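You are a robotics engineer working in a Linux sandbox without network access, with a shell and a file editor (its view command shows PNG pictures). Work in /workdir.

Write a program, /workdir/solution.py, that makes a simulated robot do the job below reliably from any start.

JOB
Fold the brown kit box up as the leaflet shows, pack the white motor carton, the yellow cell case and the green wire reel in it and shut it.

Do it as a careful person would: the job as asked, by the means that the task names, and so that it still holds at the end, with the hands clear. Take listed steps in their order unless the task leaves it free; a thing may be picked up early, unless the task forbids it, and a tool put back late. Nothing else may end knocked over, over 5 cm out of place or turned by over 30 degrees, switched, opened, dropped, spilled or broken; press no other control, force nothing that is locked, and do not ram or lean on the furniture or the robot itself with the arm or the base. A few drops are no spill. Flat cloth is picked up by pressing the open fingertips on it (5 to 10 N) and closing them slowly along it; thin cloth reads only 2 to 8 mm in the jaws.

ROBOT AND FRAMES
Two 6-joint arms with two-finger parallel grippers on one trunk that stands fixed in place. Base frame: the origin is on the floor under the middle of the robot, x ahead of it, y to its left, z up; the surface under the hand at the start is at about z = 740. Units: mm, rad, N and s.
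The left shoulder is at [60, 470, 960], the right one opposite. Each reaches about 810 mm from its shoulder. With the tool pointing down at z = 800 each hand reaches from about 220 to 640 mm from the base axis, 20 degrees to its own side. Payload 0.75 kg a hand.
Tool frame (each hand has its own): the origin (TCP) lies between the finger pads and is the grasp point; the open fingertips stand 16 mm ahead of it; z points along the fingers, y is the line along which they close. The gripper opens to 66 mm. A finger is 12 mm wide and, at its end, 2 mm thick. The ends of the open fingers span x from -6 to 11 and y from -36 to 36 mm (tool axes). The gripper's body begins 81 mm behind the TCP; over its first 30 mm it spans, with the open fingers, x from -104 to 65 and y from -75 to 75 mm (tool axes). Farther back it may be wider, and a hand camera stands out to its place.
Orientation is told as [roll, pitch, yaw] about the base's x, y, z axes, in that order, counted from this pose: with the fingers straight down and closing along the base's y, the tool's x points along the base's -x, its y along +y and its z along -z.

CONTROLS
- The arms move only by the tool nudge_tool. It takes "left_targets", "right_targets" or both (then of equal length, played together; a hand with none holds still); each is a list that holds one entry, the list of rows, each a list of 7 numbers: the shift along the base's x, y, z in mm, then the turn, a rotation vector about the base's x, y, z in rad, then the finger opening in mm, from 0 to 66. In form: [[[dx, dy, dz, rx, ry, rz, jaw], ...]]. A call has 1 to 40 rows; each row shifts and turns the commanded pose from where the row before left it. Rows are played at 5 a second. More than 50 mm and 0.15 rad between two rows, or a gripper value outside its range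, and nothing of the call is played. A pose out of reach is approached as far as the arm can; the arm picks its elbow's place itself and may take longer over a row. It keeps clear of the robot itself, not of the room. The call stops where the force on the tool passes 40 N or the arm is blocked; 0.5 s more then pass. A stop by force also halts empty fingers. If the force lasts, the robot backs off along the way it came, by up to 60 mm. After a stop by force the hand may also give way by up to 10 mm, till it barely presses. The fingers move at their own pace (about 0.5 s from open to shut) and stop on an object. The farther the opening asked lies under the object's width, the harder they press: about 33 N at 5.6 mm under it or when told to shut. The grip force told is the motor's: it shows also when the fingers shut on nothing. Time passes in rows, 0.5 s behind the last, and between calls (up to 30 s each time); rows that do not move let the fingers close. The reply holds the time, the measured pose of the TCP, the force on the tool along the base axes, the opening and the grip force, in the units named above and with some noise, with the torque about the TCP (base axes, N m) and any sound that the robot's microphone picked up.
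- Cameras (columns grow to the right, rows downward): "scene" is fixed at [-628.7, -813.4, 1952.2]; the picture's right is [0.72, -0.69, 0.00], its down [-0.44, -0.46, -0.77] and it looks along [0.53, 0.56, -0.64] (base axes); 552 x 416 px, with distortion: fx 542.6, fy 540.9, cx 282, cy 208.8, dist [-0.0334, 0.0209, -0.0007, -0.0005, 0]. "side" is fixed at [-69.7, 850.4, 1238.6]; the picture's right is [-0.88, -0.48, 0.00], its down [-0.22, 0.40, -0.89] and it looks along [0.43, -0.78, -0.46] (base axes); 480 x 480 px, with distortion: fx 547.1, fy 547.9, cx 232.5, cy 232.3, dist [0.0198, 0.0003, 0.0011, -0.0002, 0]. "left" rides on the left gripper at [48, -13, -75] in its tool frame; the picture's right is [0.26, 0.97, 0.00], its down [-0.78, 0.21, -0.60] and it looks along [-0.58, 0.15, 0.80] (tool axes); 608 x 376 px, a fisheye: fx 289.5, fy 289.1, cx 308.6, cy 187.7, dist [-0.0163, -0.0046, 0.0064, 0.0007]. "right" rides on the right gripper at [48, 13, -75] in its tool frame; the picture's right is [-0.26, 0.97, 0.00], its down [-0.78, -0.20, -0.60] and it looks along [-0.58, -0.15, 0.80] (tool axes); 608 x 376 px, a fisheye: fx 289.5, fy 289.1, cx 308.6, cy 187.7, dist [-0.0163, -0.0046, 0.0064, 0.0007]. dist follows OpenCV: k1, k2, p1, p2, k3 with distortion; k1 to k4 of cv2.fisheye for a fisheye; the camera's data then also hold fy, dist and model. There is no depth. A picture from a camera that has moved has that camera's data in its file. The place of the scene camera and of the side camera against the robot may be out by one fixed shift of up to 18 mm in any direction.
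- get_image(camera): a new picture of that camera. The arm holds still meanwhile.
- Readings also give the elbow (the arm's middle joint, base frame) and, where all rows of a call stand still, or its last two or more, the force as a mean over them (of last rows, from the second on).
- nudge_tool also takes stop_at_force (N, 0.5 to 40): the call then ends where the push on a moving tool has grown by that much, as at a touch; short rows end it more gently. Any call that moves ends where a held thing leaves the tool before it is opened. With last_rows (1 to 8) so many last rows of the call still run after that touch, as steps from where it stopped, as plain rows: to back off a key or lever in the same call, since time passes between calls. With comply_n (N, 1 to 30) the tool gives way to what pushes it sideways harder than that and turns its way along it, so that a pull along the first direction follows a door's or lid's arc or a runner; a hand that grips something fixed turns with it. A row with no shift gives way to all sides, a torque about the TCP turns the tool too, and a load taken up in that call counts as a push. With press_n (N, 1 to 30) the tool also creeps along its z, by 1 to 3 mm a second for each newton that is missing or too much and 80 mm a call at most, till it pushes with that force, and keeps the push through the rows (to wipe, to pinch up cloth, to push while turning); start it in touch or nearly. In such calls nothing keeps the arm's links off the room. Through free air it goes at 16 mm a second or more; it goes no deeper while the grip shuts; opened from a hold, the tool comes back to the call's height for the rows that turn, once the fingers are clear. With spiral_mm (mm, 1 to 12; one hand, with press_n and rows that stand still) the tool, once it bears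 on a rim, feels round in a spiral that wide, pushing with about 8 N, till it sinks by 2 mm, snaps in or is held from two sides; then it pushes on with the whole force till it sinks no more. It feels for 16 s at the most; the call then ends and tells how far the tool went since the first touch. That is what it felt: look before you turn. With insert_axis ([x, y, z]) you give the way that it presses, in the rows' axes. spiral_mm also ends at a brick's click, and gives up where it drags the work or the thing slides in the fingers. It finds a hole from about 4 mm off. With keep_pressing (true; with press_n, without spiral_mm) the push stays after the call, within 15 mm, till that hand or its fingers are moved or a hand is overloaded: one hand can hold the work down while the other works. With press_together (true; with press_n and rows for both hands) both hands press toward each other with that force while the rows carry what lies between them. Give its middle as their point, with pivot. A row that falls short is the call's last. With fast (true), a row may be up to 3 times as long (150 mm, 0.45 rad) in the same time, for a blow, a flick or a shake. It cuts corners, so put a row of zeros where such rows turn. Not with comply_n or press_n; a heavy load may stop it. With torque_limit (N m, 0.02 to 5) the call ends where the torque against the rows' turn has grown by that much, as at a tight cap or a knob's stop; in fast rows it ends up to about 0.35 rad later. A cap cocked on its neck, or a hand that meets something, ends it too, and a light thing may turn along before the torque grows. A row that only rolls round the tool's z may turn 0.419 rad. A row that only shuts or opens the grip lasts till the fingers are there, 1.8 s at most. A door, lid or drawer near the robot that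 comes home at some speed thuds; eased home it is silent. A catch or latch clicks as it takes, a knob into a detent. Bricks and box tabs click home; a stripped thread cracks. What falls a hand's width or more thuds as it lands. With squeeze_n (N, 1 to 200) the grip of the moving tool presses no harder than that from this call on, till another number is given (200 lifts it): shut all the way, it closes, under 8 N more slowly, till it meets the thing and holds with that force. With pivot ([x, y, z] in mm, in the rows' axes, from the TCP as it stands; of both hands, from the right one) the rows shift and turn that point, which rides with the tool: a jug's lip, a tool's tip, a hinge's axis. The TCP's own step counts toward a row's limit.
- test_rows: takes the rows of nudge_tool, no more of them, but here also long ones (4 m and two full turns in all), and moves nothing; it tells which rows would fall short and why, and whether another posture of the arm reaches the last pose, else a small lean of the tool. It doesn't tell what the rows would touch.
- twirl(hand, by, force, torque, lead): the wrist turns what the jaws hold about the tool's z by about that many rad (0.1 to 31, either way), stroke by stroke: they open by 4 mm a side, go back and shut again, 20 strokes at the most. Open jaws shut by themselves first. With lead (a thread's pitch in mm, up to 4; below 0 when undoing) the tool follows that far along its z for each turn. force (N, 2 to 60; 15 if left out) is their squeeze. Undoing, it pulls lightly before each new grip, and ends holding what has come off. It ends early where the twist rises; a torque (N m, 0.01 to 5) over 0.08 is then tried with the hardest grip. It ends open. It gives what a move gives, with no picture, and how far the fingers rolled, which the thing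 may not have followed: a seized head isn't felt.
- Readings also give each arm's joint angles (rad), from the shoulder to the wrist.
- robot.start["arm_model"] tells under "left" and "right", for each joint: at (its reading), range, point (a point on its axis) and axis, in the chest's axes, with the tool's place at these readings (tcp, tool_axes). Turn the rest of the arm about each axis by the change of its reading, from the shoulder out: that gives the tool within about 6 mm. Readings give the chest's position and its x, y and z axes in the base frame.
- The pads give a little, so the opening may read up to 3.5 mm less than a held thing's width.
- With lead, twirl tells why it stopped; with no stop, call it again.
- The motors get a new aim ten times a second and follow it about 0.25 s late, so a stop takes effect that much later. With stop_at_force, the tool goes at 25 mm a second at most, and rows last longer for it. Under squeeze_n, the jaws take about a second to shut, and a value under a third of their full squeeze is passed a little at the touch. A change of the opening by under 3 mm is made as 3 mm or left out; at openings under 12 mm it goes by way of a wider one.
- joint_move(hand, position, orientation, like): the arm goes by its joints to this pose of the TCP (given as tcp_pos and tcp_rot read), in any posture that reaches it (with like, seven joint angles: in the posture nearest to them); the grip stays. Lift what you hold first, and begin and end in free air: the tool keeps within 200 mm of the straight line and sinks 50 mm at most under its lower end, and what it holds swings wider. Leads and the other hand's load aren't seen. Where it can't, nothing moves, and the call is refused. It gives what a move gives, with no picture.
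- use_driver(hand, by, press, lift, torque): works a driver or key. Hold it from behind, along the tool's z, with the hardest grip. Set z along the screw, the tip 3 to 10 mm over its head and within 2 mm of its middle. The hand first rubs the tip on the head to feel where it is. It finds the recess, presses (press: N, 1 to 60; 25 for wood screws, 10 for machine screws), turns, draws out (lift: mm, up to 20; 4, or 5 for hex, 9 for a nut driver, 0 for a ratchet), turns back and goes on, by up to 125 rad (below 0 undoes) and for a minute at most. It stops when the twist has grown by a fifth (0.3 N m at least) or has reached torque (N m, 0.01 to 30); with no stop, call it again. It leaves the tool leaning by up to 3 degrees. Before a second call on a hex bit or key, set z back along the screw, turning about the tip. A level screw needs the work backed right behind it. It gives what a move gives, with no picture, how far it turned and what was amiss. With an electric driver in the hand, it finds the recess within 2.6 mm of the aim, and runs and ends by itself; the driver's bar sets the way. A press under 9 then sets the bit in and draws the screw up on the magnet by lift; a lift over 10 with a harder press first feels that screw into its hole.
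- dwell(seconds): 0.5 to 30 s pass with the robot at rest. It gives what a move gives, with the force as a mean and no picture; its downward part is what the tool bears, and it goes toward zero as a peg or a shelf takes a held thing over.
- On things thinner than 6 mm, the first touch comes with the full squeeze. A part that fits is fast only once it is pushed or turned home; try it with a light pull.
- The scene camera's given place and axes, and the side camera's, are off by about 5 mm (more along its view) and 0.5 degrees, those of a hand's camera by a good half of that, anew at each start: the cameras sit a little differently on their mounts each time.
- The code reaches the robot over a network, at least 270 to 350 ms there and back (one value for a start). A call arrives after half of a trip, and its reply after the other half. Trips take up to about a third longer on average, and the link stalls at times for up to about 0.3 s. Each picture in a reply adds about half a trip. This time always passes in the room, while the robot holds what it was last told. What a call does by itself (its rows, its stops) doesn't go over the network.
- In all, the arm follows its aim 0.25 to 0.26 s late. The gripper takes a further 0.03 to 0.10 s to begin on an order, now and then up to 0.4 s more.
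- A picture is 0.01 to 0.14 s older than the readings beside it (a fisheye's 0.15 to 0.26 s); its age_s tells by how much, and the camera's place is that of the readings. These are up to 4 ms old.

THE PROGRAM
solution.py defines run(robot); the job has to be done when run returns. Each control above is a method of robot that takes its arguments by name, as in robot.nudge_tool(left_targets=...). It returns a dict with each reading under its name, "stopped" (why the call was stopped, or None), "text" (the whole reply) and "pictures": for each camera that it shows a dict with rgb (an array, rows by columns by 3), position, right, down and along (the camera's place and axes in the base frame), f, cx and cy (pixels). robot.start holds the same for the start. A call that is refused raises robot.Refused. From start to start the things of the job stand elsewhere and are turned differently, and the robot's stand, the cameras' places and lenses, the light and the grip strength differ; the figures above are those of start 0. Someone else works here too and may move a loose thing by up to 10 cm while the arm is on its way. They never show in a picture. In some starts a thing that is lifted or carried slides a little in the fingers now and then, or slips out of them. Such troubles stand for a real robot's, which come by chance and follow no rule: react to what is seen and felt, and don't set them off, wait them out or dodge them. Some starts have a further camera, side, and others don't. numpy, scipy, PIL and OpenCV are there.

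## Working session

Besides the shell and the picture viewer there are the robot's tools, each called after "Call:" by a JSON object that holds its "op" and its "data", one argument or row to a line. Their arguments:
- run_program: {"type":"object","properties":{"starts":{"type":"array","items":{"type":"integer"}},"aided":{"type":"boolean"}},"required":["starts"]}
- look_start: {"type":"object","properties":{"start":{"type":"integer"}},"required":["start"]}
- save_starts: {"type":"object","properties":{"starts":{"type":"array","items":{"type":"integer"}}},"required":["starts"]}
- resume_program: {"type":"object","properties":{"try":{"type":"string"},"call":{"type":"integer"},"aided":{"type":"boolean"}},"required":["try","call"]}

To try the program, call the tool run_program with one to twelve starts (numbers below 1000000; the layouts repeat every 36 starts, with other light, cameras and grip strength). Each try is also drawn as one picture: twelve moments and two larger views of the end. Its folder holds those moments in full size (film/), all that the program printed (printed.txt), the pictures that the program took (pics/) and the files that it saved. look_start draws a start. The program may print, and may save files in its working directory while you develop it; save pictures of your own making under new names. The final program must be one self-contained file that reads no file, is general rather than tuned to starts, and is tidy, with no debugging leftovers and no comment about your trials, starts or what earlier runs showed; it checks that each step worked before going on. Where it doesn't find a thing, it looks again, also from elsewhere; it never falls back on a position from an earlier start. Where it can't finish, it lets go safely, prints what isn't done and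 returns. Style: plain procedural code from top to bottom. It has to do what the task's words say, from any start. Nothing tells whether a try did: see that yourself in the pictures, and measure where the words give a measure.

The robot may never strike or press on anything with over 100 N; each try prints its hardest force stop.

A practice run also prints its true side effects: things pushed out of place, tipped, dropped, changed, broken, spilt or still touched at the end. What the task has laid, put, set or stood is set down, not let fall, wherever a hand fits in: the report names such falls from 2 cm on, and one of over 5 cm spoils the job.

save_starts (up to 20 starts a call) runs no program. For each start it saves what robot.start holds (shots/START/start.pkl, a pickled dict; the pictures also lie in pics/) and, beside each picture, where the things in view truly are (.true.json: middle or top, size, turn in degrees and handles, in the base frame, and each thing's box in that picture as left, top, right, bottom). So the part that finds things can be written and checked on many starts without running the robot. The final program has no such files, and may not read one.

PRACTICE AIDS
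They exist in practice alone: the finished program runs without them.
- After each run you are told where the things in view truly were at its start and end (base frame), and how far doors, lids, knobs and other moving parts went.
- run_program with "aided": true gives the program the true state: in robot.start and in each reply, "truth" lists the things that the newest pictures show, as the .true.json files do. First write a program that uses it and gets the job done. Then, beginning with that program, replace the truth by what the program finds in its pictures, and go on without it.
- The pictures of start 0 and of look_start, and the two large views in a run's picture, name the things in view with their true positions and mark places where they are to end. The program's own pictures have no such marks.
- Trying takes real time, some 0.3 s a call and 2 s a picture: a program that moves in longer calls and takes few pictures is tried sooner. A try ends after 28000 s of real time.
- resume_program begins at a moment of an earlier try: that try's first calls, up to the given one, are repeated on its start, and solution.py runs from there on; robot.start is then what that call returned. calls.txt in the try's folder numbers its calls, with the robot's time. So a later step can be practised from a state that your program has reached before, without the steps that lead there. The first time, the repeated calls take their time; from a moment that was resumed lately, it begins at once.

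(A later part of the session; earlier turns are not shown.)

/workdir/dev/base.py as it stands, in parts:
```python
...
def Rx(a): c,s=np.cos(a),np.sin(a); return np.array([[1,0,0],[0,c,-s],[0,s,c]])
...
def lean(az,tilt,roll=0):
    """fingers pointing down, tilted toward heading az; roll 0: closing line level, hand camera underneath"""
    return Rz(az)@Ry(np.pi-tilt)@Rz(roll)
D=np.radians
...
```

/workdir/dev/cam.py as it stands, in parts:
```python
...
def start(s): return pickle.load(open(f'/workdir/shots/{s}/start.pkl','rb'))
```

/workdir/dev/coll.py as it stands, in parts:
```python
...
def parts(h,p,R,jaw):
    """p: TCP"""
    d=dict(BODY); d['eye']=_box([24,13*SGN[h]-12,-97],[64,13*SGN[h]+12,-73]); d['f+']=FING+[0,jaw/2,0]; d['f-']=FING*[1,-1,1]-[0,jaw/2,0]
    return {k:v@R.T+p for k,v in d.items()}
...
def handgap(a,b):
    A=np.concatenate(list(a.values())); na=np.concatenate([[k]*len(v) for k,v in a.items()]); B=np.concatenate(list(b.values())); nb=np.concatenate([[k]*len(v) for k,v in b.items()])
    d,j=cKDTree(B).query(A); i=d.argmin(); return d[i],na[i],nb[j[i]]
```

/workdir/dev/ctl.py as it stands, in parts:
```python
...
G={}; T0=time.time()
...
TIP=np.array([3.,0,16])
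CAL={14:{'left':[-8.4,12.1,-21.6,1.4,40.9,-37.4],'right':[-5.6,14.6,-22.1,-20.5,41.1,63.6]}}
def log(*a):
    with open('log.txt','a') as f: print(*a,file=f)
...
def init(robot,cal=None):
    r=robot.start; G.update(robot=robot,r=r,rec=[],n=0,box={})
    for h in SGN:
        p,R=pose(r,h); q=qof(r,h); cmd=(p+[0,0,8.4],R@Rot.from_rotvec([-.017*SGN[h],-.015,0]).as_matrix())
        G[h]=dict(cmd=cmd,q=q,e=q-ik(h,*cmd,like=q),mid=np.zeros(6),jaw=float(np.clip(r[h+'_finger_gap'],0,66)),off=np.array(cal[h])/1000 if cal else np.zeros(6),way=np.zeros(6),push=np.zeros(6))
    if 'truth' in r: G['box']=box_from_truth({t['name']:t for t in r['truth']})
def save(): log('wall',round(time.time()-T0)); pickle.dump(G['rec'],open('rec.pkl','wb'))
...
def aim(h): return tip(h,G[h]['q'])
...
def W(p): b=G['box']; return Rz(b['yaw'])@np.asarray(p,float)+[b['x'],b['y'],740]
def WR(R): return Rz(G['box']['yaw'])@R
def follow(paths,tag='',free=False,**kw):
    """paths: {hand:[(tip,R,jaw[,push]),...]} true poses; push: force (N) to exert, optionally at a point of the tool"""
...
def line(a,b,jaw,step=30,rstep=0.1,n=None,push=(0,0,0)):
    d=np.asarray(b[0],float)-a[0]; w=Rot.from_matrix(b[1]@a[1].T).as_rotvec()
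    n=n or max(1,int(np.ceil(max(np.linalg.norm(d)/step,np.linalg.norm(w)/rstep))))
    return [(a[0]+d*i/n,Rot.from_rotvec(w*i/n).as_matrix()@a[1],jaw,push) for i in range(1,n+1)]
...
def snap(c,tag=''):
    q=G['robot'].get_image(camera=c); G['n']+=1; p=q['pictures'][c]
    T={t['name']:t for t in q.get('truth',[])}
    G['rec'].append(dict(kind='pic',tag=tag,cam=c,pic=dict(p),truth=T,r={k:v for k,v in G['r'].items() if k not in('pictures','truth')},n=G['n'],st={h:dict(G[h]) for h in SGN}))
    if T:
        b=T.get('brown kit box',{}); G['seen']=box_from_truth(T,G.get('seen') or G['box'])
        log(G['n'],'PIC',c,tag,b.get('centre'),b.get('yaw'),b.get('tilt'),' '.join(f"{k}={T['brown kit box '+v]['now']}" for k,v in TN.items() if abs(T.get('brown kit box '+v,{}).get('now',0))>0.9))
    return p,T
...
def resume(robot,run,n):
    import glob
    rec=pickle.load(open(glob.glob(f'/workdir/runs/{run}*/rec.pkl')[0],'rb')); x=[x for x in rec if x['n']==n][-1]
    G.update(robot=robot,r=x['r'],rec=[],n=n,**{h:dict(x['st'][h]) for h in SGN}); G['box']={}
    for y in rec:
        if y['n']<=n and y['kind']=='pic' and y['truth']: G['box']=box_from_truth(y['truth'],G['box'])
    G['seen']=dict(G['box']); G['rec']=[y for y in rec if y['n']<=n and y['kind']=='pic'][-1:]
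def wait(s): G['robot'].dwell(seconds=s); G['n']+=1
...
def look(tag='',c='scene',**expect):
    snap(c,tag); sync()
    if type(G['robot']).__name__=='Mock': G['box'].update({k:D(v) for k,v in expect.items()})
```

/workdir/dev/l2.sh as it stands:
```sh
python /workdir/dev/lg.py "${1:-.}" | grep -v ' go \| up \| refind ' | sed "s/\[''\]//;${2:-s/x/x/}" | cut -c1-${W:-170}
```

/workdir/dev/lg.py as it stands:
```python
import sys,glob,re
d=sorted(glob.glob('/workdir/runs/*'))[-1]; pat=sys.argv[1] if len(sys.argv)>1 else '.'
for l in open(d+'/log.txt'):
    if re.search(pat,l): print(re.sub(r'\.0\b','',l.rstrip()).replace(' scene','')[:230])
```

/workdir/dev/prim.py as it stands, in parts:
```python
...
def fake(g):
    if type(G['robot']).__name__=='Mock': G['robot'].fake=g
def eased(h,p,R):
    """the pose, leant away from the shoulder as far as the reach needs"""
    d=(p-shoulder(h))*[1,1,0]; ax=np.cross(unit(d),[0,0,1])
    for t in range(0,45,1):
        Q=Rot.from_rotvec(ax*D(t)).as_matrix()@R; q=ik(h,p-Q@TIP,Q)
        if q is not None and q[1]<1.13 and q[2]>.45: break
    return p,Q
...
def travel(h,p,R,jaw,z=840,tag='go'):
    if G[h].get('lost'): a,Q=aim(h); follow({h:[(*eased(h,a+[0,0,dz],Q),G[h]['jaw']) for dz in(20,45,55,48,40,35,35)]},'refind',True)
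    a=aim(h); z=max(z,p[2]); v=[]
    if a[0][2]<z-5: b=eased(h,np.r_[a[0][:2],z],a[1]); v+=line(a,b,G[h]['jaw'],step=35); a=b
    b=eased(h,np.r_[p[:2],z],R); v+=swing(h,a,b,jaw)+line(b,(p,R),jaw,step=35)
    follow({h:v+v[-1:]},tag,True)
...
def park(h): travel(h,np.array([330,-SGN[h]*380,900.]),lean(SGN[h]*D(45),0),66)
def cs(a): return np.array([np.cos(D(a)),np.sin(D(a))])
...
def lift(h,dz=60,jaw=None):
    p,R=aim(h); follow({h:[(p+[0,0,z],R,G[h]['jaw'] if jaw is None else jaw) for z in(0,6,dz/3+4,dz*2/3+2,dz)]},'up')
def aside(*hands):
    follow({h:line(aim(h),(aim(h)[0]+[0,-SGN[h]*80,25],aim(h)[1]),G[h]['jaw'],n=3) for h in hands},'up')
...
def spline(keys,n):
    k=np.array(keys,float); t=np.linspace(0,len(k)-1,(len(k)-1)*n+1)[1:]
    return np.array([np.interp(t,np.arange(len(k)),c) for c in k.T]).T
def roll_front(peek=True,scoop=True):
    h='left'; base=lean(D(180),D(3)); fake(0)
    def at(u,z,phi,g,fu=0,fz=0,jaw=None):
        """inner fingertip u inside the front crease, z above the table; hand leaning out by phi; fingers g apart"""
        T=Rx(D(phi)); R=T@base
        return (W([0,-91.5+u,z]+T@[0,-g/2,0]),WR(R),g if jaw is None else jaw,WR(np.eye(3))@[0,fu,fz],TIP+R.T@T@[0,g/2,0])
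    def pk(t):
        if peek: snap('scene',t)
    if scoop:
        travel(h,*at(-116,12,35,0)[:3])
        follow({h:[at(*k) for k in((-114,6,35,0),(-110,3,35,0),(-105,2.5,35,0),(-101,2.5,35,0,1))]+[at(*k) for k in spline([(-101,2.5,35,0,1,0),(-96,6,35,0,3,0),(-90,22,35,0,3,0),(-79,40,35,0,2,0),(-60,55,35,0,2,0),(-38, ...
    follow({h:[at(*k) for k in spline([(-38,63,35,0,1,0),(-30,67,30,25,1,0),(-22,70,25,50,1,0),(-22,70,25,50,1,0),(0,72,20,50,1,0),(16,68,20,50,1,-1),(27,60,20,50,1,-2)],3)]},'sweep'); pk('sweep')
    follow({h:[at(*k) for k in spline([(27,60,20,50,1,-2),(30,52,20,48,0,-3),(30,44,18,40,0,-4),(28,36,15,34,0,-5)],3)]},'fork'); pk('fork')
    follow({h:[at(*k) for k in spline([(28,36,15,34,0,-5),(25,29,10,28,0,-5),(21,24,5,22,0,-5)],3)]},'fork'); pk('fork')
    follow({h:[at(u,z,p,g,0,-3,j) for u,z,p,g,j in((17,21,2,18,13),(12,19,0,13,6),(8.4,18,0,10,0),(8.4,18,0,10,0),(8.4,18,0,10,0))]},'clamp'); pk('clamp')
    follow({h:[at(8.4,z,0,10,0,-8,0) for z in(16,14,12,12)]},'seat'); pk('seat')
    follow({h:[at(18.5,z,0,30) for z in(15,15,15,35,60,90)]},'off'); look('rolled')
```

Call:
{"op": "resume_program", "data": {
  "try": "037_start14",
  "call": 210,
  "aided": true
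}}

```text
start 14: the program ran to its end; ended at 687 s after 36 calls; force stops 0; side effects: none; picture: runs/039_start14/film.png
truly, at the start (base frame, mm): brown kit box middle [398.0, -18.0, 741.0], turned 173.0 degrees; white motor carton middle [512.0, 276.0, 755.0], turned -154.0 degrees; brown kit box inside top [398.0, -20.0, 743.0], turned 173.0 degrees; yellow cell case middle [334.0, -409.0, 751.0], turned -22.0 degrees; green wire reel middle [361.0, 366.0, 754.0], turned 20.0 degrees; brown kit box back wall middle [385.0, -133.0, 741.0], turned to -0.0 degrees (shut 90.0, open 0.0); brown kit box right back ear middle [274.0, -120.0, 741.0], turned to 0.0 degrees (shut 90.0, open 0.0); brown kit box right front ear middle [301.0, 111.0, 741.0], turned to -0.0 degrees (shut 90.0, open 0.0); brown kit box inner wall middle [418.0, 153.0, 741.0], turned to 0.0 degrees (shut 90.0, open 0.0); brown kit box wall top middle [415.0, 125.0, 741.0], turned to -0.0 degrees (shut 90.0, open 0.0); brown kit box front wall middle [411.0, 98.0, 741.0], turned to -0.0 degrees (shut 90.0, open 0.0); brown kit box lid middle [372.0, -244.0, 741.0], turned to 0.0 degrees (shut 90.0, open 0.0); brown kit box right lid wing middle [271.0, -235.0, 741.0], turned to 0.0 degrees (shut 90.0, open 0.0); brown kit box right side middle [288.0, -5.0, 741.0], turned to 0.0 degrees (shut 90.0, open 0.0); brown kit box left back ear middle [495.0, -146.0, 741.0], turned to 0.0 degrees (shut 90.0, open 0.0); brown kit box left lid wing middle [472.0, -259.0, 741.0], turned to 0.0 degrees (shut 90.0, open 0.0)
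truly, at the end (base frame, mm): brown kit box middle [416.0, 76.0, 741.0], turned 179.0 degrees; white motor carton middle [538.0, 275.0, 755.0], turned -152.0 degrees; brown kit box inside top [416.0, 74.0, 743.0], turned 179.0 degrees; yellow cell case middle [334.0, -409.0, 751.0], turned -22.0 degrees; green wire reel middle [361.0, 366.0, 754.0], turned 20.0 degrees; brown kit box lid flap middle [412.0, -235.0, 761.0], turned to 99.1 degrees (shut 90.0, open 0.0); brown kit box wall top middle [417.0, 199.0, 783.0], turned to 24.1 degrees (shut 90.0, open 0.0); brown kit box inner wall middle [417.0, 178.0, 797.0], turned to 78.3 degrees (shut 90.0, open 0.0); brown kit box right front ear middle [359.0, 166.0, 766.0], turned to 87.6 degrees (shut 90.0, open 0.0); brown kit box front wall middle [417.0, 183.0, 761.0], turned to 51.6 degrees (shut 90.0, open 0.0); brown kit box right lid wing middle [333.0, -154.0, 761.0], turned to 95.9 degrees (shut 90.0, open 0.0); brown kit box lid middle [413.0, -152.0, 741.0], turned to 0.0 degrees (shut 90.0, open 0.0); brown kit box left front ear middle [474.0, 164.0, 766.0], turned to 88.1 degrees (shut 90.0, open 0.0); brown kit box left lid wing middle [493.0, -156.0, 761.0], turned to 96.2 degrees (shut 90.0, open 0.0); brown kit box right side middle [329.0, 77.0, 766.0], turned to 90.1 degrees (shut 90.0, open 0.0); brown kit box left side middle [502.0, 75.0, 766.0], turned to 89.8 degrees (shut 90.0, open 0.0)
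truly, parts that move: brown kit box back wall turns from 90 (shut) to 0 (open) degrees: -0 at the start, -3 to 0.9 on the way, -0 at the end; brown kit box right back ear turns from 90 (shut) to 0 (open) degrees: 0 at the start, -41.2 to 154.8 on the way, 87.3 at the end; brown kit box right front ear turns from 90 (shut) to 0 (open) degrees: -0 at the start, -41.2 to 154.6 on the way, 87.6 at the end; brown kit box inner wall turns from 90 (shut) to 0 (open) degrees: 0 at the start, -0.7 to 137.4 on the way, 78.3 at the end; brown kit box wall top turns from 90 (shut) to 0 (open) degrees: -0 at the start, -0.5 to 46.8 on the way, 24.1 at the end; brown kit box front wall turns from 90 (shut) to 0 (open) degrees: -0 at the start, -4.5 to 90.6 on the way, 51.6 at the end; brown kit box lid turns from 90 (shut) to 0 (open) degrees: 0 at the start, -1 to 3 on the way, 0 at the end; brown kit box right lid wing turns from 90 (shut) to 0 (open) degrees: 0 at the start, 0 to 167.1 on the way, 95.9 at the end
```

```bash
cd /workdir; W=200 sh dev/l2.sh . 's/side+=.* \(front\|top\|inner\)=/\1=/;s/side+=[^t]*wing-=[0-9.]*//'; grep PIC runs/039*/log.txt | sed 's/side+.*bear-=[0-9.]*//' | cut -c1-150
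```

```text
212 butt l [-0.3 -166.8 2.2] d[-0.3 -7.5 0.5] r[-0.5 -0.9 0.5] F[14 -13 16] g61.6
213 pinch l [-1.3 -164.5 4.1] d[-1.3 -5 -1.1] r[-0.4 -0.8 -0.2] F[9 -9 19] g56.6
214 lift l [-0.4 -164.8 12.2] d[-0.4 -3.6 -2] r[-0.6 -0.9 0.9] F[5 -8 14] g49.8
215 PIC top lifted [416, 85, 742] -179 0 inner=14.4 flap=99.2
216 regrip l [-1.4 -168.8 0.7] d[-1.4 -2.1 -1] r[-0.1 -0.4 -0] F[-1 0 16] g65.7
217 squeeze l [-0.5 -166.4 0.4] d[-0.5 0.2 -1.3] r[0.1 -0.5 0.1] F[1 3 18] g53.2
218 lever l [1.5 -160 19] d[1.5 -2.1 -3.5] r[0.5 -0.7 1.7] F[7 -10 14] g43.7
219 PIC top levered [414, 82, 742] -180 0 inner=39.9 flap=99.1
220 off l [-3.4 -166.8 74] d[-3.4 1.1 2.8] r[0.1 0.2 -0.2] F[1 0 -5] g57.8
222 PIC top rest [415, 77, 742] 180 0 inner=15.3 flap=99.1
224 pin r [0.3 23.3 2.2] d[0.3 -1.7 -0.8] r[0 0.7 0.8] F[-2 -4 18] g0
226 scoop l [-3.8 -130.1 69.3] d[-3.8 -0.6 6.3] r[0.4 0.8 -0.3] F[1 -4 -2] g0
227 PIC scoop [416, 76, 741] 179 0 inner=55.8
228 sweep l [-3 -85.3 55.3] d[-3 2.7 3.8] r[0.9 0.6 -0.2] F[5 -4 5] g50.2
229 PIC sweep [416, 76, 741] 179 0 inner=72.6
230 fork l [-2.1 -78.4 32.7] d[-2.1 1.6 1.1] r[0.5 -0.1 -0.5] F[5 -4 6] g34.2
231 PIC fork [416, 76, 741] 179 0 inner=113.4
232 fork l [-2 -80.8 24.4] d[-2 0.6 1.4] r[0.3 -0 -0.1] F[1 0 1] g21.7 stopped in row 6 (left hand): the held thing left the tool; the comman
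233 fork+ l [-1.8 -80.5 23.4] d[-1.8 0.9 0.4] r[0.2 0.3 -0] F[-8 5 5] g21.7 | r [-0.5 24.4 2.3] d[-0.5 -0.6 -0.7] r[0.2 0.4 0.5] F[-9 -11 12] g0
234 PIC fork [416, 76, 741] 179 0 inner=137.3
235 clamp l [-1.4 -82 22.3] d[-1.4 6.1 4.3] r[1.3 0.7 0.1] F[-9 12 1] g17.9
236 PIC clamp [416, 76, 741] 179 0 inner=134.5
237 seat l [-1.6 -84.9 19.1] d[-1.6 3.2 7.1] r[0.6 0.8 -0.2] F[5 -3 23] g12.2
238 PIC seat [416, 76, 741] 179 0 inner=126
239 off l [1.8 -88.8 88.6] d[1.8 -0.8 -1.4] r[0.1 -0.5 0.1] F[0 0 -4] g30
240 PIC rolled [416, 76, 741] 179 0 inner=78.3
246 PIC end [416, 76, 741] 179 0 inner=78.3 flap=99.1
wall 114
215 PIC scene top lifted [416.0, 85.0, 742.0] -179.0 0  top=15.0 inner=14.4 flap=99.2
219 PIC scene top levered [414.0, 82.0, 742.0] -180.0 0  top=10.3 inner=39.9 flap=99.1
222 PIC scene top rest [415.0, 77.0, 742.0] 180.0 0 side+=91.7 side-=89.7 fear+=83.0 fear-=87.8 wing+=95.9 wing-=96.2 inner=15.3 flap=99.1
227 PIC scene scoop [416.0, 76.0, 741.0] 179.0 0  front=32.1 top=16.9 inner=55.8
229 PIC scene sweep [416.0, 76.0, 741.0] 179.0 0  front=80.9 top=16.0 inner=72.6
231 PIC scene fork [416.0, 76.0, 741.0] 179.0 0  front=83.4 top=15.4 inner=113.4
234 PIC scene fork [416.0, 76.0, 741.0] 179.0 0  front=90.4 top=14.4 inner=137.3
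236 PIC scene clamp [416.0, 76.0, 741.0] 179.0 0  front=90.6 top=24.9 inner=134.5
238 PIC scene seat [416.0, 76.0, 741.0] 179.0 0  front=90.6 top=46.8 inner=126.0
240 PIC scene rolled [416.0, 76.0, 741.0] 179.0 0  front=51.8 top=24.1 inner=78.3
246 PIC scene end [416.0, 76.0, 741.0] 179.0 0 side+=90.1 side-=89.8 fear+=87.6 fear-=88.1 wing+=95.9 wing-=96.2 front=51.6 top=24.1 inner=78.3 flap=9
```

```bash
cd /workdir; cat > solution.py <<'E'
import sys; sys.path.insert(0,'/workdir/dev')
from prim import *
def run(robot):
    resume(robot,'039',238) if robot.start['t']>0 else init(robot,CAL[14])
    try: main()
    except RuntimeError as e: log('stop',e); print(e)
    finally: save()
def main():
    base=lean(D(180),D(3))
    L=lambda z,f=0,j=0:(W([0,-91.5+3.5,z]),WR(base),j,(0,0,-f))
    R=lean(D(225),D(35),D(-90)); dn=R[:,1]*np.sign(-R[2,1])*2
    P=lambda z,f=0:(W(np.array([68,-91.5+6,z])-dn),WR(R),0,(0,0,-f))
    lift('right',75); travel('right',*P(75)[:3],z=815)
    follow({'left':[L(20,0,13),L(21,0,13),L(21,0,13),L(21),L(21),L(21),L(21),L(21)]},'light',squeeze_n=8); snap('scene','light')
    follow({'right':[P(68),P(62),P(58),P(56,4),P(55,8),P(54,12),P(54,12)]},'press'); snap('scene','12')
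    follow({'right':[P(53,16),P(52,18),P(52,18)],'left':[L(20,4),L(18,6),L(17,6)]},'press'); snap('scene','18')
    follow({'right':[P(51,21),P(51,23),P(51,23)],'left':[L(16,6),L(15,6),L(14,6)]},'press'); snap('scene','23')
    follow({'left':[L(14,6)]*4},'firm',squeeze_n=200); snap('scene','firm')
    lift('right',50); follow({'left':[L(z,0,30) for z in(15,15,15,35,60,90)]},'off'); look('rolled'); park('left'); park('right'); look('end')
E
python dev/mock.py 14 039 238
```

```text
call 3 {'hands 1 eye f-'} [ 1.2  1.   0.7 -0.3  0.8 -1. ]
call 4 {'hands 5 eye f-'} [ 0.7  0.6  1.6 -0.   0.8  0.8]
call 6 {'hands 8 eye f-'} [ 1.2  1.1  0.8 -0.3  0.8 -1. ]
call 8 {'hands 17 eye rail'} [ 0.7  0.6  1.6 -0.   0.8  0.8] [ 1.2  1.1  0.8 -0.3  0.8 -1. ]
call 10 {'hands 16 eye rail'} [ 0.7  0.7  1.6 -0.   0.8  0.8] [ 1.2  1.2  0.8 -0.3  0.8 -1. ]
call 12 {'hands 16 eye rail'} [ 0.7  0.7  1.6 -0.   0.8  0.8]
call 14 {'hands 2 eye f-'} [ 1.2  1.   0.7 -0.3  0.9 -1.1]
call 15 {'hands 3 eye f-'} [ 0.7  0.5  1.6 -0.   1.   0.8]
call 17 {'hands 3 eye f-'} [ 0.7  0.4  1.5 -0.   1.1  0.8]
call 18 {'hands 2 eye rail'} [ 0.3 -0.2  2.2 -0.   1.  -0.4]
ok 20 calls 19.200000000000003
```

```bash
cd /workdir; cat > /tmp/s1.py <<'E'
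import sys; sys.path.insert(0,'/workdir/dev')
from prim import *; import coll
G['box']=dict(x=416,y=76,yaw=np.pi)
for XL in(0,-45):
  Rl=WR(lean(D(180),D(3))); A=coll.parts('left',W([XL,-88,18])-Rl@TIP,Rl,10); out=[]
  for az in range(190,271,10):
    for tilt in(25,30,35,40):
      for roll in(90,-90):
        for X in(55,70):
          R=WR(lean(D(az),D(tilt),D(roll))); p=W([X,-85,52])-R@TIP; q=ik('right',p,R)
          if q is None or (q<QLO+.05).any() or (q>QHI-.1).any() or q[2]<.45: continue
          g=min(coll.handgap(A,coll.parts('right',p+[0,0,dz],R,0)) for dz in(0,25)); out.append((round(g[0]),az,tilt,roll,X,g[1:],q.round(1)))
  for o in sorted(out,key=lambda o:-o[0])[:8]: print(XL,*o)
E
python /tmp/s1.py
```

```text
0 3 250 40 -90 70 (np.str_('eye'), np.str_('f-')) [ 1.1  1.   1.   0.1  0.5 -1.8]
0 2 210 40 90 70 (np.str_('eye'), np.str_('f+')) [ 1.3  1.1  0.7 -0.6  0.8  2.6]
0 2 220 35 90 70 (np.str_('eye'), np.str_('f+')) [ 1.2  1.1  0.8 -0.4  0.8  2.3]
0 2 220 35 -90 70 (np.str_('eye'), np.str_('f-')) [ 1.2  1.1  0.7 -0.4  0.8 -0.8]
0 2 220 40 90 55 (np.str_('eye'), np.str_('f+')) [ 1.2  1.1  0.8 -0.5  0.7  2.4]
0 2 220 40 -90 55 (np.str_('eye'), np.str_('f-')) [ 1.2  1.1  0.8 -0.5  0.7 -0.7]
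0 2 220 40 -90 70 (np.str_('eye'), np.str_('f-')) [ 1.3  1.   0.9 -0.6  0.7 -0.7]
0 2 230 35 -90 70 (np.str_('eye'), np.str_('f-')) [ 1.2  1.   0.8 -0.3  0.7 -1.1]
-45 47 210 40 90 70 (np.str_('eye'), np.str_('f+')) [ 1.3  1.1  0.7 -0.6  0.8  2.6]
-45 46 220 40 -90 70 (np.str_('eye'), np.str_('f-')) [ 1.3  1.   0.9 -0.6  0.7 -0.7]
-45 43 220 35 -90 70 (np.str_('eye'), np.str_('f-')) [ 1.2  1.1  0.7 -0.4  0.8 -0.8]
-45 43 220 40 90 70 (np.str_('eye'), np.str_('f+')) [ 1.2  1.   0.9 -0.6  0.7  2.5]
-45 42 230 40 -90 70 (np.str_('eye'), np.str_('f-')) [ 1.2  1.   1.  -0.4  0.5 -0.9]
-45 39 230 35 -90 70 (np.str_('eye'), np.str_('f-')) [ 1.2  1.   0.8 -0.3  0.7 -1.1]
-45 39 240 40 -90 70 (np.str_('eye'), np.str_('f-')) [ 1.2  1.   1.  -0.2  0.5 -1.3]
-45 38 230 40 90 70 (np.str_('eye'), np.str_('f+')) [ 1.2  1.   1.  -0.4  0.5  2.2]
```

```bash
cd /workdir; python - <<'E'
s=open('dev/prim.py').read()
i=s.index("def roll_front")
s=s[:i]+'''def roll_front(peek=True,scoop=True,X=-45):
    h='left'; base=lean(D(180),D(3)); fake(0)
    def at(u,z,phi,g,fu=0,fz=0,jaw=None,X=X):
        """inner fingertip u inside the front crease, z above the table; hand leaning out by phi; fingers g apart"""
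        T=Rx(D(phi)); R=T@base
        return (W([X,-91.5+u,z]+T@[0,-g/2,0]),WR(R),g if jaw is None else jaw,WR(np.eye(3))@[0,fu,fz],TIP+R.T@T@[0,g/2,0])
    def pk(t):
        if peek: snap('scene',t)
    if scoop:
        travel(h,*at(-120,12,35,0)[:3])
        follow({h:[at(*k) for k in((-118,6,35,0),(-114,3,35,0),(-109,2.5,35,0),(-104,2.5,35,0,1))]+[at(*k) for k in spline([(-104,2.5,35,0,1,0),(-98,6,35,0,3,0),(-90,22,35,0,3,0),(-79,40,35,0,2,0),(-60,55,35,0,2,0),(-38,63,35,0,1,0)],3)]},'scoop',squeeze_n=200); pk('scoop')
    follow({h:[at(*k) for k in spline([(-38,63,35,0,1,0),(-30,67,30,25,1,0),(-22,70,25,50,1,0),(-22,70,25,50,1,0),(0,72,20,50,1,0),(16,68,20,50,1,-1),(27,60,20,50,1,-2),(30,52,20,48,0,-3),(30,44,18,40,0,-4),(28,36,15,34,0,-4)],3)]},'sweep')
    follow({h:[at(*k) for k in spline([(28,36,15,34,0,-4),(25,29,10,28,0,-3),(21,24,5,22,0,-2)],3)]},'fork'); pk('fork')
    follow({h:[at(u,z,p,g,0,-3,j) for u,z,p,g,j in((18,21,2,19,0),(15,19,0,16,0),(12,18,0,13,0),(8.4,18,0,10,0),(8.4,18,0,10,0))]},'clamp'); pk('clamp')
    follow({h:[at(8.4,z,0,10,0,-f,0) for z,f in((16,6),(15,9),(14,12),(13,14),(13,14))]},'seat'); pk('seat')
    R=lean(D(225),D(37),D(-90)); dn=R[:,1]*np.sign(-R[2,1])*2
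    P=lambda z,f=0:(W(np.array([66,-91.5+6,z])-dn),WR(R),0,(0,0,-f)); L=lambda z,f=0,j=0:at(8.4,z,0,10,0,-f,j)
    lift('right',75); travel('right',*P(75)[:3],z=815)
    follow({'left':[L(20,0,14),L(21,0,14),L(21,0,14),L(21),L(21),L(21),L(21),L(21)]},'light',squeeze_n=8); pk('light')
    follow({'right':[P(68),P(62),P(58),P(56,4),P(55,8),P(54,12),P(54,12)]},'press'); pk('12')
    follow({'right':[P(53,16),P(52,18),P(52,18)],'left':[L(20,4),L(18,6),L(17,6)]},'press'); pk('18')
    follow({'right':[P(51,21),P(51,23),P(51,23)],'left':[L(16,6),L(15,6),L(14,6)]},'press'); pk('23')
    follow({'left':[L(14,6)]*4},'firm',squeeze_n=200); pk('firm')
    lift('right',50); follow({h:[at(18.5,z,0,30) for z in(15,15,15,35,60,90)]},'off'); look('rolled')
'''
open('dev/prim.py','w').write(s)
E
cat > solution.py <<'E'
import sys; sys.path.insert(0,'/workdir/dev')
from prim import *
def run(robot):
    resume(robot,'039',224) if robot.start['t']>0 else init(robot,CAL[14])
    try: main()
    except RuntimeError as e: log('stop',e); print(e)
    finally: save()
def main():
    roll_front(); park('left'); park('right'); look('end')
E
python dev/mock.py 14 039 224
cat > dev/l3.sh <<'E'
# moves + pictures with only the named hinges
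python - "$@" <<'P'
import sys,glob,re
d=sorted(glob.glob('/workdir/runs/*'))[-1]; keep=sys.argv[1].split(',') if len(sys.argv)>1 else []; lo=int(sys.argv[2]) if len(sys.argv)>2 else 0; hi=int(sys.argv[3]) if len(sys.argv)>3 else 9999
for l in open(d+'/log.txt'):
    w=l.split()
    if not w or (w[0].isdigit() and (not lo<=int(w[0])<=hi or (w[1] in('go','up','refind') and 'stopped' not in l))): continue
    l=re.sub(r' ([a-z]+[+-]?)=\S+',lambda m:m[0] if m[1].rstrip('+-') in keep else '',l.rstrip())
    print(re.sub(r'\.0\b','',l).replace(' scene','')[:200])
P
E
```

```text
call 12 {'hands 13 eye f-'} [ 1.2  1.   0.8 -0.4  0.7 -1. ]
ok 28 calls 31.000000000000007
```

Call:
{"op": "resume_program", "data": {
  "try": "039_start14",
  "call": 224,
  "aided": true
}}

```text
start 14: the program ran to its end; ended at 703 s after 31 calls; force stops 0; side effects: none; picture: runs/040_start14/film.png
truly, at the start (base frame, mm): brown kit box middle [398.0, -18.0, 741.0], turned 173.0 degrees; white motor carton middle [512.0, 276.0, 755.0], turned -154.0 degrees; brown kit box inside top [398.0, -20.0, 743.0], turned 173.0 degrees; yellow cell case middle [334.0, -409.0, 751.0], turned -22.0 degrees; green wire reel middle [361.0, 366.0, 754.0], turned 20.0 degrees; brown kit box back wall middle [385.0, -133.0, 741.0], turned to -0.0 degrees (shut 90.0, open 0.0); brown kit box right back ear middle [274.0, -120.0, 741.0], turned to 0.0 degrees (shut 90.0, open 0.0); brown kit box right front ear middle [301.0, 111.0, 741.0], turned to -0.0 degrees (shut 90.0, open 0.0); brown kit box inner wall middle [418.0, 153.0, 741.0], turned to 0.0 degrees (shut 90.0, open 0.0); brown kit box wall top middle [415.0, 125.0, 741.0], turned to -0.0 degrees (shut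 90.0, open 0.0); brown kit box front wall middle [411.0, 98.0, 741.0], turned to -0.0 degrees (shut 90.0, open 0.0); brown kit box lid middle [372.0, -244.0, 741.0], turned to 0.0 degrees (shut 90.0, open 0.0); brown kit box right lid wing middle [271.0, -235.0, 741.0], turned to 0.0 degrees (shut 90.0, open 0.0); brown kit box right side middle [288.0, -5.0, 741.0], turned to 0.0 degrees (shut 90.0, open 0.0); brown kit box left back ear middle [495.0, -146.0, 741.0], turned to 0.0 degrees (shut 90.0, open 0.0); brown kit box left lid wing middle [472.0, -259.0, 741.0], turned to 0.0 degrees (shut 90.0, open 0.0)
truly, at the end (base frame, mm): brown kit box middle [418.0, 100.0, 742.0], turned -178.0 degrees; white motor carton middle [538.0, 275.0, 755.0], turned -152.0 degrees; brown kit box inside top [418.0, 99.0, 743.0], turned -178.0 degrees; yellow cell case middle [334.0, -409.0, 751.0], turned -22.0 degrees; green wire reel middle [361.0, 366.0, 754.0], turned 20.0 degrees; brown kit box wall top middle [415.0, 222.0, 784.0], turned to 38.7 degrees (shut 90.0, open 0.0); brown kit box inner wall middle [415.0, 198.0, 791.0], turned to 79.3 degrees (shut 90.0, open 0.0); brown kit box right front ear middle [358.0, 188.0, 766.0], turned to 87.6 degrees (shut 90.0, open 0.0); brown kit box front wall middle [415.0, 207.0, 761.0], turned to 52.2 degrees (shut 90.0, open 0.0); brown kit box lid flap middle [427.0, -210.0, 761.0], turned to 98.9 degrees (shut 90.0, open 0.0); brown kit box left front ear middle [473.0, 191.0, 766.0], turned to 88.1 degrees (shut 90.0, open 0.0); brown kit box right lid wing middle [345.0, -132.0, 761.0], turned to 95.8 degrees (shut 90.0, open 0.0); brown kit box right side middle [332.0, 98.0, 766.0], turned to 89.9 degrees (shut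 90.0, open 0.0); brown kit box lid middle [425.0, -127.0, 741.0], turned to 0.0 degrees (shut 90.0, open 0.0); brown kit box left lid wing middle [505.0, -128.0, 761.0], turned to 96.1 degrees (shut 90.0, open 0.0); brown kit box left side middle [505.0, 103.0, 766.0], turned to 89.5 degrees (shut 90.0, open 0.0)
truly, parts that move: brown kit box back wall turns from 90 (shut) to 0 (open) degrees: -0 at the start, -1 to 1.8 on the way, -0 at the end; brown kit box right back ear turns from 90 (shut) to 0 (open) degrees: 0 at the start, 0 to 87.7 on the way, 87 at the end; brown kit box right front ear turns from 90 (shut) to 0 (open) degrees: -0 at the start, -0 to 90.1 on the way, 87.6 at the end; brown kit box inner wall turns from 90 (shut) to 0 (open) degrees: 0 at the start, -0.7 to 139.4 on the way, 79.3 at the end; brown kit box wall top turns from 90 (shut) to 0 (open) degrees: -0 at the start, -0.3 to 75.5 on the way, 38.7 at the end; brown kit box front wall turns from 90 (shut) to 0 (open) degrees: -0 at the start, -0.2 to 90.6 on the way, 52.2 at the end; brown kit box lid turns from 90 (shut) to 0 (open) degrees: 0 at the start, -0.2 to 0 on the way, 0 at the end; brown kit box right lid wing turns from 90 (shut) to 0 (open) degrees: 0 at the start, 0 to 96 on the way, 95.8 at the end
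```

```bash
cd /workdir; sh dev/l3.sh front,top,inner
```

```text
226 scoop l [-48.6 -130.8 68.3] d[-3.6 -1.3 5.3] r[0.5 0.9 -0.1] F[1 -5 -4] g0
227 PIC scoop [416, 77, 741] 179 0 front=28.3 top=16.4 inner=61.8
228 sweep l [-47.8 -81.2 36.3] d[-2.8 -1.3 4.7] r[0.1 0 -0.2] F[7 -9 11] g36.1
229 fork l [-48.3 -81.8 26.6] d[-3.3 -0.4 3.6] r[-0.1 0.1 -0.4] F[-0 -2 -2] g18.6 stopped in row 6 (left hand): the held thing left the tool; the comman
230 fork+ l [-46.9 -81.1 23.1] d[-1.9 0.4 0.1] r[0.2 0.3 0.4] F[-6 1 10] g20.5 | r [-0.6 24.4 2.2] d[-0.6 -0.6 -0.8] r[0 0.8 0.5] F[-9 -11 13] g0
231 PIC fork [416, 76, 741] 179 0 front=90.5 top=14.6 inner=138.4
232 clamp l [-46.6 -82.4 21.7] d[-1.6 5.7 3.7] r[1 0.7 0.1] F[-10 12 1] g16.7
233 PIC clamp [416, 76, 741] 179 0 front=90.6 top=27.5 inner=133.8
234 seat l [-46.8 -86.2 17.2] d[-1.8 1.9 4.2] r[0.4 0.4 -0.1] F[3 -3 25] g9.1
235 PIC seat [416, 76, 741] 179 0 front=90.6 top=56.1 inner=122.5
239 light l [-44.1 -88.7 19.1] d[0.9 -0.6 -1.9] r[-0.3 -0.3 0.1] F[-3 2 -4] g9.1
240 PIC light [417, 77, 755] 180 2 front=90.6 top=58.4 inner=120.9
241 press r [68.3 -87.6 57.6] d[3.4 -1 2.4] r[0.2 -0.3 0.1] F[1 -0 20] g0
242 PIC 12 [418, 77, 754] 180 8 front=90.5 top=60.3 inner=119.2
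243 press r [65.8 -87.4 55.4] d[1 -0.7 2.2] r[-0.2 -0.4 0] F[3 11 21] g0 | l [-43.8 -90 7.1] d[1.2 -1.9 -9.9] r[-0.6 -0.5 0.3] F[-5 2 2] g8.7
244 PIC 18 [418, 78, 745] -179 2 front=90.5 top=63.6 inner=116.1
245 press r [65.4 -87 54] d[0.5 -0.4 1.8] r[-0.1 -0.6 -0.1] F[-0 8 25] g0 | l [-42.8 -90.9 1.8] d[2.2 -2.8 -12.2] r[-0.7 -0.8 0.4] F[-1 -0 1] g9.1
246 PIC 23 [417, 79, 742] -179 0 front=90.5 top=68.8 inner=111.2
247 firm l [-42.7 -91.1 1.4] d[2.3 -3 -12.6] r[-0.7 -0.8 0.4] F[-3 1 4] g9.1
248 PIC firm [417, 79, 741] -179 0 front=90.5 top=71.9 inner=108.2
250 off l [-44.3 -90 88.2] d[0.7 -2 -1.8] r[-0.3 -0.3 0.3] F[1 -1 -5] g30
251 PIC rolled [420, 92, 800] 178 15 front=87.6 top=50.8 inner=103.2
255 PIC end [418, 100, 742] -178 0 front=52.2 top=38.7 inner=79.3
wall 54
```

```bash
cd /workdir; cat > solution.py <<'E'
import sys; sys.path.insert(0,'/workdir/dev')
from prim import *
def run(robot):
    resume(robot,'040',246) if robot.start['t']>0 else init(robot,CAL[14])
    try: main()
    except RuntimeError as e: log('stop',e); print(e)
    finally: save()
def main():
    r=G['right']['last']; l=G['left']['last']; pk=lambda t:snap('scene',t)
    P=lambda dz,f:(r[0]+[0,0,dz],r[1],0,(0,0,-f)); L=lambda dz,j:(l[0]+[0,0,dz],l[1],j)
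    follow({'left':[L(0,14)]*3+[L(3,14),L(6,14),L(6,14)]},'loose',squeeze_n=200); pk('loose'); wait(2); pk('wait')
    follow({'left':[L(6,19)]*3},'looser'); pk('looser')
    follow({'right':[P(0,26),P(-1,28),P(-1,28)]},'28'); pk('28')
    follow({'left':[L(6,0)]*5},'clamp',squeeze_n=10); pk('clamp')
    follow({'left':[L(6,0)]*3},'clamp',squeeze_n=200); pk('firm')
    follow({'left':[L(6,30)]*3+[L(z,50) for z in(6,25,50,70)]},'off'); pk('off')
    lift('right',50); look('rolled'); park('left'); park('right'); look('end')
E
python dev/mock.py 14 040 246
```

```text
ok 20 calls 14.200000000000001
```

Call:
{"op": "resume_program", "data": {
  "try": "040_start14",
  "call": 246,
  "aided": true
}}

```text
start 14: the program ran to its end; ended at 717 s after 20 calls; force stops 0; side effects: none; picture: runs/041_start14/film.png
truly, at the start (base frame, mm): brown kit box middle [398.0, -18.0, 741.0], turned 173.0 degrees; white motor carton middle [512.0, 276.0, 755.0], turned -154.0 degrees; brown kit box inside top [398.0, -20.0, 743.0], turned 173.0 degrees; yellow cell case middle [334.0, -409.0, 751.0], turned -22.0 degrees; green wire reel middle [361.0, 366.0, 754.0], turned 20.0 degrees; brown kit box back wall middle [385.0, -133.0, 741.0], turned to -0.0 degrees (shut 90.0, open 0.0); brown kit box right back ear middle [274.0, -120.0, 741.0], turned to 0.0 degrees (shut 90.0, open 0.0); brown kit box right front ear middle [301.0, 111.0, 741.0], turned to -0.0 degrees (shut 90.0, open 0.0); brown kit box inner wall middle [418.0, 153.0, 741.0], turned to 0.0 degrees (shut 90.0, open 0.0); brown kit box wall top middle [415.0, 125.0, 741.0], turned to -0.0 degrees (shut 90.0, open 0.0); brown kit box front wall middle [411.0, 98.0, 741.0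], turned to -0.0 degrees (shut 90.0, open 0.0); brown kit box lid middle [372.0, -244.0, 741.0], turned to 0.0 degrees (shut 90.0, open 0.0); brown kit box right lid wing middle [271.0, -235.0, 741.0], turned to 0.0 degrees (shut 90.0, open 0.0); brown kit box right side middle [288.0, -5.0, 741.0], turned to 0.0 degrees (shut 90.0, open 0.0); brown kit box left back ear middle [495.0, -146.0, 741.0], turned to 0.0 degrees (shut 90.0, open 0.0); brown kit box left lid wing middle [472.0, -259.0, 741.0], turned to 0.0 degrees (shut 90.0, open 0.0)
truly, at the end (base frame, mm): brown kit box middle [415.0, 76.0, 742.0], turned 180.0 degrees; white motor carton middle [538.0, 275.0, 755.0], turned -152.0 degrees; brown kit box inside top [415.0, 74.0, 743.0], turned 180.0 degrees; yellow cell case middle [334.0, -409.0, 751.0], turned -22.0 degrees; green wire reel middle [361.0, 366.0, 754.0], turned 20.0 degrees; brown kit box lid flap middle [414.0, -234.0, 761.0], turned to 99.0 degrees (shut 90.0, open 0.0); brown kit box wall top middle [415.0, 165.0, 790.0], turned to 91.6 degrees (shut 90.0, open 0.0); brown kit box right front ear middle [358.0, 165.0, 765.0], turned to 89.6 degrees (shut 90.0, open 0.0); brown kit box front wall middle [415.0, 168.0, 766.0], turned to 89.4 degrees (shut 90.0, open 0.0); brown kit box right lid wing middle [334.0, -154.0, 761.0], turned to 95.8 degrees (shut 90.0, open 0.0); brown kit box inner wall middle [415.0, 161.0, 766.0], turned to 87.6 degrees (shut 90.0, open 0.0); brown kit box left front ear middle [472.0, 164.0, 766.0], turned to 89.6 degrees (shut 90.0, open 0.0); brown kit box lid middle [414.0, -151.0, 741.0], turned to 0.0 degrees (shut 90.0, open 0.0); brown kit box left lid wing middle [494.0, -155.0, 761.0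], turned to 96.1 degrees (shut 90.0, open 0.0); brown kit box right side middle [329.0, 76.0, 766.0], turned to 91.1 degrees (shut 90.0, open 0.0); brown kit box left side middle [501.0, 76.0, 766.0], turned to 90.8 degrees (shut 90.0, open 0.0)
truly, parts that move: brown kit box back wall turns from 90 (shut) to 0 (open) degrees: -0 at the start, -1 to 0.1 on the way, -0 at the end; brown kit box right back ear turns from 90 (shut) to 0 (open) degrees: 0 at the start, 0 to 87.3 on the way, 87.1 at the end; brown kit box right front ear turns from 90 (shut) to 0 (open) degrees: -0 at the start, -0 to 90.1 on the way, 89.6 at the end; brown kit box inner wall turns from 90 (shut) to 0 (open) degrees: 0 at the start, 0 to 139.4 on the way, 87.6 at the end; brown kit box wall top turns from 90 (shut) to 0 (open) degrees: -0 at the start, -0 to 91.7 on the way, 91.6 at the end; brown kit box front wall turns from 90 (shut) to 0 (open) degrees: -0 at the start, -0 to 90.6 on the way, 89.4 at the end; brown kit box lid turns from 90 (shut) to 0 (open) degrees: 0 at the start, -0.2 to 0 on the way, 0 at the end; brown kit box right lid wing turns from 90 (shut) to 0 (open) degrees: 0 at the start, 0 to 95.9 on the way, 95.8 at the end
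```

```bash
cd /workdir; sh dev/l3.sh front,top,inner
```

```text
247 loose l [-43.3 -86.4 16.6] d[1.6 -0.4 -3.4] r[-0.2 -0.5 0.3] F[-1 0 -5] g14.1  ['heard: click, click']
248 PIC loose [417, 78, 742] -179 0 front=90.5 top=86.8 inner=93.7
250 PIC wait [417, 78, 742] -179 0 front=90.5 top=88.6 inner=91.9
251 looser l [-45 -85.6 20.7] d[-0.1 0.4 0.7] r[-0.2 -0.4 0.3] F[2 -1 -3] g19.4
252 PIC looser [417, 78, 742] -179 0 front=90.5 top=89 inner=91.6
253 28 r [65.5 -86.4 51.4] d[0.5 0.5 0.2] r[0.1 -0.8 -0.3] F[1 6 35] g0
254 PIC 28 [417, 78, 742] -179 0 front=90.5 top=90.8 inner=89.8
255 clamp l [-46.1 -86.2 22.3] d[-1.2 -0.2 2.3] r[-0.2 -0.3 0.4] F[2 -3 0] g8.7
256 PIC clamp [415, 77, 742] 180 0 front=90.3 top=91.6 inner=89
257 clamp l [-46.1 -86.1 22.5] d[-1.2 -0.1 2.5] r[-0.2 -0.3 0.4] F[2 -1 -1] g8.7
258 PIC firm [415, 77, 742] 180 0 front=90.3 top=91.7 inner=88.9
259 off l [-43.9 -86 81.7] d[1 0.1 -2.3] r[0.1 -0.5 0.5] F[1 0 -4] g49.8
260 PIC off [415, 77, 742] 180 0 front=90.3 top=91.7 inner=88.8
262 PIC rolled [415, 76, 742] 180 0 front=89.4 top=91.6 inner=87.6
266 PIC end [415, 76, 742] 180 0 front=89.4 top=91.6 inner=87.6
wall 40
```

```bash
cd /workdir
cat >> dev/prim.py <<'E'
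def on_lid(a,b,r,n=0):
    """point r along the lid and n outside it, with the back wall at a and the lid at b"""
    c,s=cs(a+b); return np.r_[0,np.array([91.5,1.5])+49.1*cs(a)+r*np.array([c,s])+n*np.array([s,-c])]
def raise_lid(peek=True):
    h='right'; fake(3)
    follow({'left':[G['left']['last']]},'hold') if 0 else None
    fake(0); R=lean(D(90),D(30),D(90)); travel('left',W([0,-86.5,75]),WR(R),0)
    follow({'left':[(W([0,-86.5,z]),WR(R),0,(0,0,-f)) for z,f in((66,0),(59,0),(54,0),(53,4),(53,8),(53,8))]},'pin',squeeze_n=200); fake(3)
    def row(a,b,jaw,up=0):
        t=99+.6*(a+b); return (W(on_lid(a,b,173)+np.r_[0,(20+up)*cs(t)]),WR(lean(D(90),D(t-90),D(90))),jaw)
    travel(h,*row(0,0,34,45)); follow({h:[row(0,0,34,u) for u in(28,12,0,0)]+[row(0,0,j) for j in(15,0,0,0)]},'take')
    follow({h:[row(*k,0) for k in spline([(0,0),(10,8),(22,12),(36,12),(36,12)],3)]},'lift')
    if peek: snap('scene','lifted')
    follow({h:[row(*k,0) for k in spline([(36,12),(15,0)],4)]+[row(15,0,30)]*2+[row(15,0,30,u) for u in(15,35,55)]},'lower'); look('lid rest',back=15)
def shut_lid(peek=True):
    h='right'; fake(0); R=lean(D(-90),D(35),D(-90))
    def row(a,b,n=0,f=0): return (W(on_lid(a,b,173,1.5)+np.r_[0,-16*cs(max(a+b,79))+(n+2)*cs(max(a+b,79)-90)]),WR(R),0,(0,0,-f))
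    a=np.degrees(G['box']['back']); travel(h,*row(a,0,25)[:3],z=890)
    follow({h:[row(*k) for k in spline([(a,0,25),(a,0,0),(a+8,10,0),(45,12,0),(67,12,0),(90,14,0)],4)]},'raise')
    if peek: snap('scene','up')
    follow({h:[row(*k) for k in spline([(90,14),(90,35),(90,55)],4)]},'over')
    if peek: snap('scene','over')
    lift('left',25); aside('left')
    for b in(70,78,85):
        follow({h:line(aim(h),row(90,b)[:2],0,n=4)+[row(90,b)]},'down')
        if peek: snap('scene',f'{b}')
    follow({h:[row(90,88,0,2),row(90,90,0,5),row(90,90,0,10),row(90,90,0,10)]},'shut'); snap('scene','shut'); wait(2)
    lift(h,60); look('free')
E
sed -i "/follow({'left':\[G\['left'\]\['last'\]\]},'hold')/d" dev/prim.py
cat > solution.py <<'E'
import sys; sys.path.insert(0,'/workdir/dev')
from prim import *
def run(robot):
    resume(robot,'041',266) if robot.start['t']>0 else init(robot,CAL[14])
    try: main()
    except RuntimeError as e: log('stop',e); print(e)
    finally: save()
def main():
    raise_lid(); shut_lid(); park('left'); park('right'); look('end')
E
python dev/mock.py 14 041 266
```

```text
go: left joint limit [ 0.52  0.39  1.85  0.69  0.75 -3.11] at [414.95 162.67 840.  ]
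ok 0 calls 0
```

```bash
cd /workdir; sed -i "s/fake(0); R=lean(D(90),D(30),D(90)); travel('left'/fake(0); R=lean(D(90),D(30),D(-90)); travel('left'/" dev/prim.py; python dev/mock.py 14 041 266
```

```text
raise: right joint limit [ 0.48  0.29  1.85  0.75  0.84 -3.13] at [ 413.96 -162.16  890.15]
ok 10 calls 26.6
```

```bash
cd /workdir; sed -i "s/WR(lean(D(90),D(t-90),D(90))),jaw)/WR(lean(D(90),D(t-90),D(-90))),jaw)/; s/fake(0); R=lean(D(-90),D(35),D(-90))$/fake(0); R=lean(D(-90),D(35),D(90))/" dev/prim.py; python dev/mock.py 14 041 266
```

```text
down: right joint limit [0.94 1.22 0.38 0.4  1.06 0.83] at [414.88 138.33 821.94]
ok 19 calls 23.600000000000005
```

```bash
cd /workdir; python - <<'E'
s=open('dev/prim.py').read()
s=s.replace("R=lean(D(-90),D(35),D(90))\n","R=lean(D(-110),D(35),D(90))\n")
s=s.replace("return (W(on_lid(a,b,173,1.5)+np.r_[0,-16*cs(max(a+b,79))+(n+2)*cs(max(a+b,79)-90)]),WR(R),0,(0,0,-f))","return (*eased(h,W(on_lid(a,b,173,1.5)+np.r_[25,-16*cs(max(a+b,79))+(n+2)*cs(max(a+b,79)-90)]),WR(R)),0,(0,0,-f))")
open('dev/prim.py','w').write(s)
E
python dev/mock.py 14 041 266
```

```text
ok 29 calls 33.2
```

Call:
{"op": "resume_program", "data": {
  "try": "041_start14",
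  "call": 266,
  "aided": true
}}

```text
start 14: the program ran to its end; ended at 774 s after 31 calls; force stops 2, the hardest at 63 N; side effects: none; picture: runs/042_start14/film.png
truly, at the start (base frame, mm): brown kit box middle [398.0, -18.0, 741.0], turned 173.0 degrees; white motor carton middle [512.0, 276.0, 755.0], turned -154.0 degrees; brown kit box inside top [398.0, -20.0, 743.0], turned 173.0 degrees; yellow cell case middle [334.0, -409.0, 751.0], turned -22.0 degrees; green wire reel middle [361.0, 366.0, 754.0], turned 20.0 degrees; brown kit box back wall middle [385.0, -133.0, 741.0], turned to -0.0 degrees (shut 90.0, open 0.0); brown kit box right back ear middle [274.0, -120.0, 741.0], turned to 0.0 degrees (shut 90.0, open 0.0); brown kit box right front ear middle [301.0, 111.0, 741.0], turned to -0.0 degrees (shut 90.0, open 0.0); brown kit box inner wall middle [418.0, 153.0, 741.0], turned to 0.0 degrees (shut 90.0, open 0.0); brown kit box wall top middle [415.0, 125.0, 741.0], turned to -0.0 degrees (shut 90.0, open 0.0); brown kit box front wall middle [411.0, 98.0, 741.0], turned to -0.0 degrees (shut 90.0, open 0.0); brown kit box lid middle [372.0, -244.0, 741.0], turned to 0.0 degrees (shut 90.0, open 0.0); brown kit box right lid wing middle [271.0, -235.0, 741.0], turned to 0.0 degrees (shut 90.0, open 0.0); brown kit box right side middle [288.0, -5.0, 741.0], turned to 0.0 degrees (shut 90.0, open 0.0); brown kit box left back ear middle [495.0, -146.0, 741.0], turned to 0.0 degrees (shut 90.0, open 0.0); brown kit box left lid wing middle [472.0, -259.0, 741.0], turned to 0.0 degrees (shut 90.0, open 0.0)
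truly, at the end (base frame, mm): brown kit box middle [438.0, 444.0, 741.0], turned 176.0 degrees; white motor carton middle [559.0, 357.0, 755.0], turned 123.0 degrees; brown kit box inside top [438.0, 442.0, 743.0], turned 176.0 degrees; yellow cell case middle [334.0, -409.0, 751.0], turned -22.0 degrees; green wire reel middle [364.0, 569.0, 754.0], turned 2.0 degrees; brown kit box right back ear middle [374.0, 358.0, 765.0], turned to 86.5 degrees (shut 90.0, open 0.0); brown kit box right side middle [352.0, 449.0, 766.0], turned to 91.1 degrees (shut 90.0, open 0.0); brown kit box right lid wing middle [345.0, 235.0, 804.0], turned to 95.8 degrees (shut 90.0, open 0.0); brown kit box back wall middle [431.0, 328.0, 746.0], turned to 10.2 degrees (shut 90.0, open 0.0); brown kit box left back ear middle [491.0, 351.0, 766.0], turned to 87.9 degrees (shut 90.0, open 0.0); brown kit box lid middle [425.0, 225.0, 786.0], turned to 13.9 degrees (shut 90.0, open 0.0); brown kit box wall top middle [444.0, 532.0, 790.0], turned to 91.1 degrees (shut 90.0, open 0.0); brown kit box inner wall middle [443.0, 528.0, 766.0], turned to 88.0 degrees (shut 90.0, open 0.0); brown kit box front wall middle [444.0, 535.0, 766.0], turned to 89.4 degrees (shut 90.0, open 0.0); brown kit box left side middle [524.0, 438.0, 766.0], turned to 90.7 degrees (shut 90.0, open 0.0); brown kit box lid flap middle [420.0, 155.0, 839.0], turned to 89.7 degrees (shut 90.0, open 0.0)
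truly, parts that move: brown kit box back wall turns from 90 (shut) to 0 (open) degrees: -0 at the start, -0.5 to 20.3 on the way, 10.2 at the end; brown kit box right back ear turns from 90 (shut) to 0 (open) degrees: 0 at the start, 0 to 87.1 on the way, 86.5 at the end; brown kit box right front ear turns from 90 (shut) to 0 (open) degrees: -0 at the start, -0 to 90 on the way, 89.6 at the end; brown kit box inner wall turns from 90 (shut) to 0 (open) degrees: 0 at the start, 0 to 111.2 on the way, 88 at the end; brown kit box wall top turns from 90 (shut) to 0 (open) degrees: -0 at the start, -0 to 91.7 on the way, 91.1 at the end; brown kit box front wall turns from 90 (shut) to 0 (open) degrees: -0 at the start, -0 to 90.5 on the way, 89.4 at the end; brown kit box lid turns from 90 (shut) to 0 (open) degrees: 0 at the start, -0.3 to 39.5 on the way, 13.9 at the end; brown kit box right lid wing turns from 90 (shut) to 0 (open) degrees: 0 at the start, 0 to 95.9 on the way, 95.8 at the end
```

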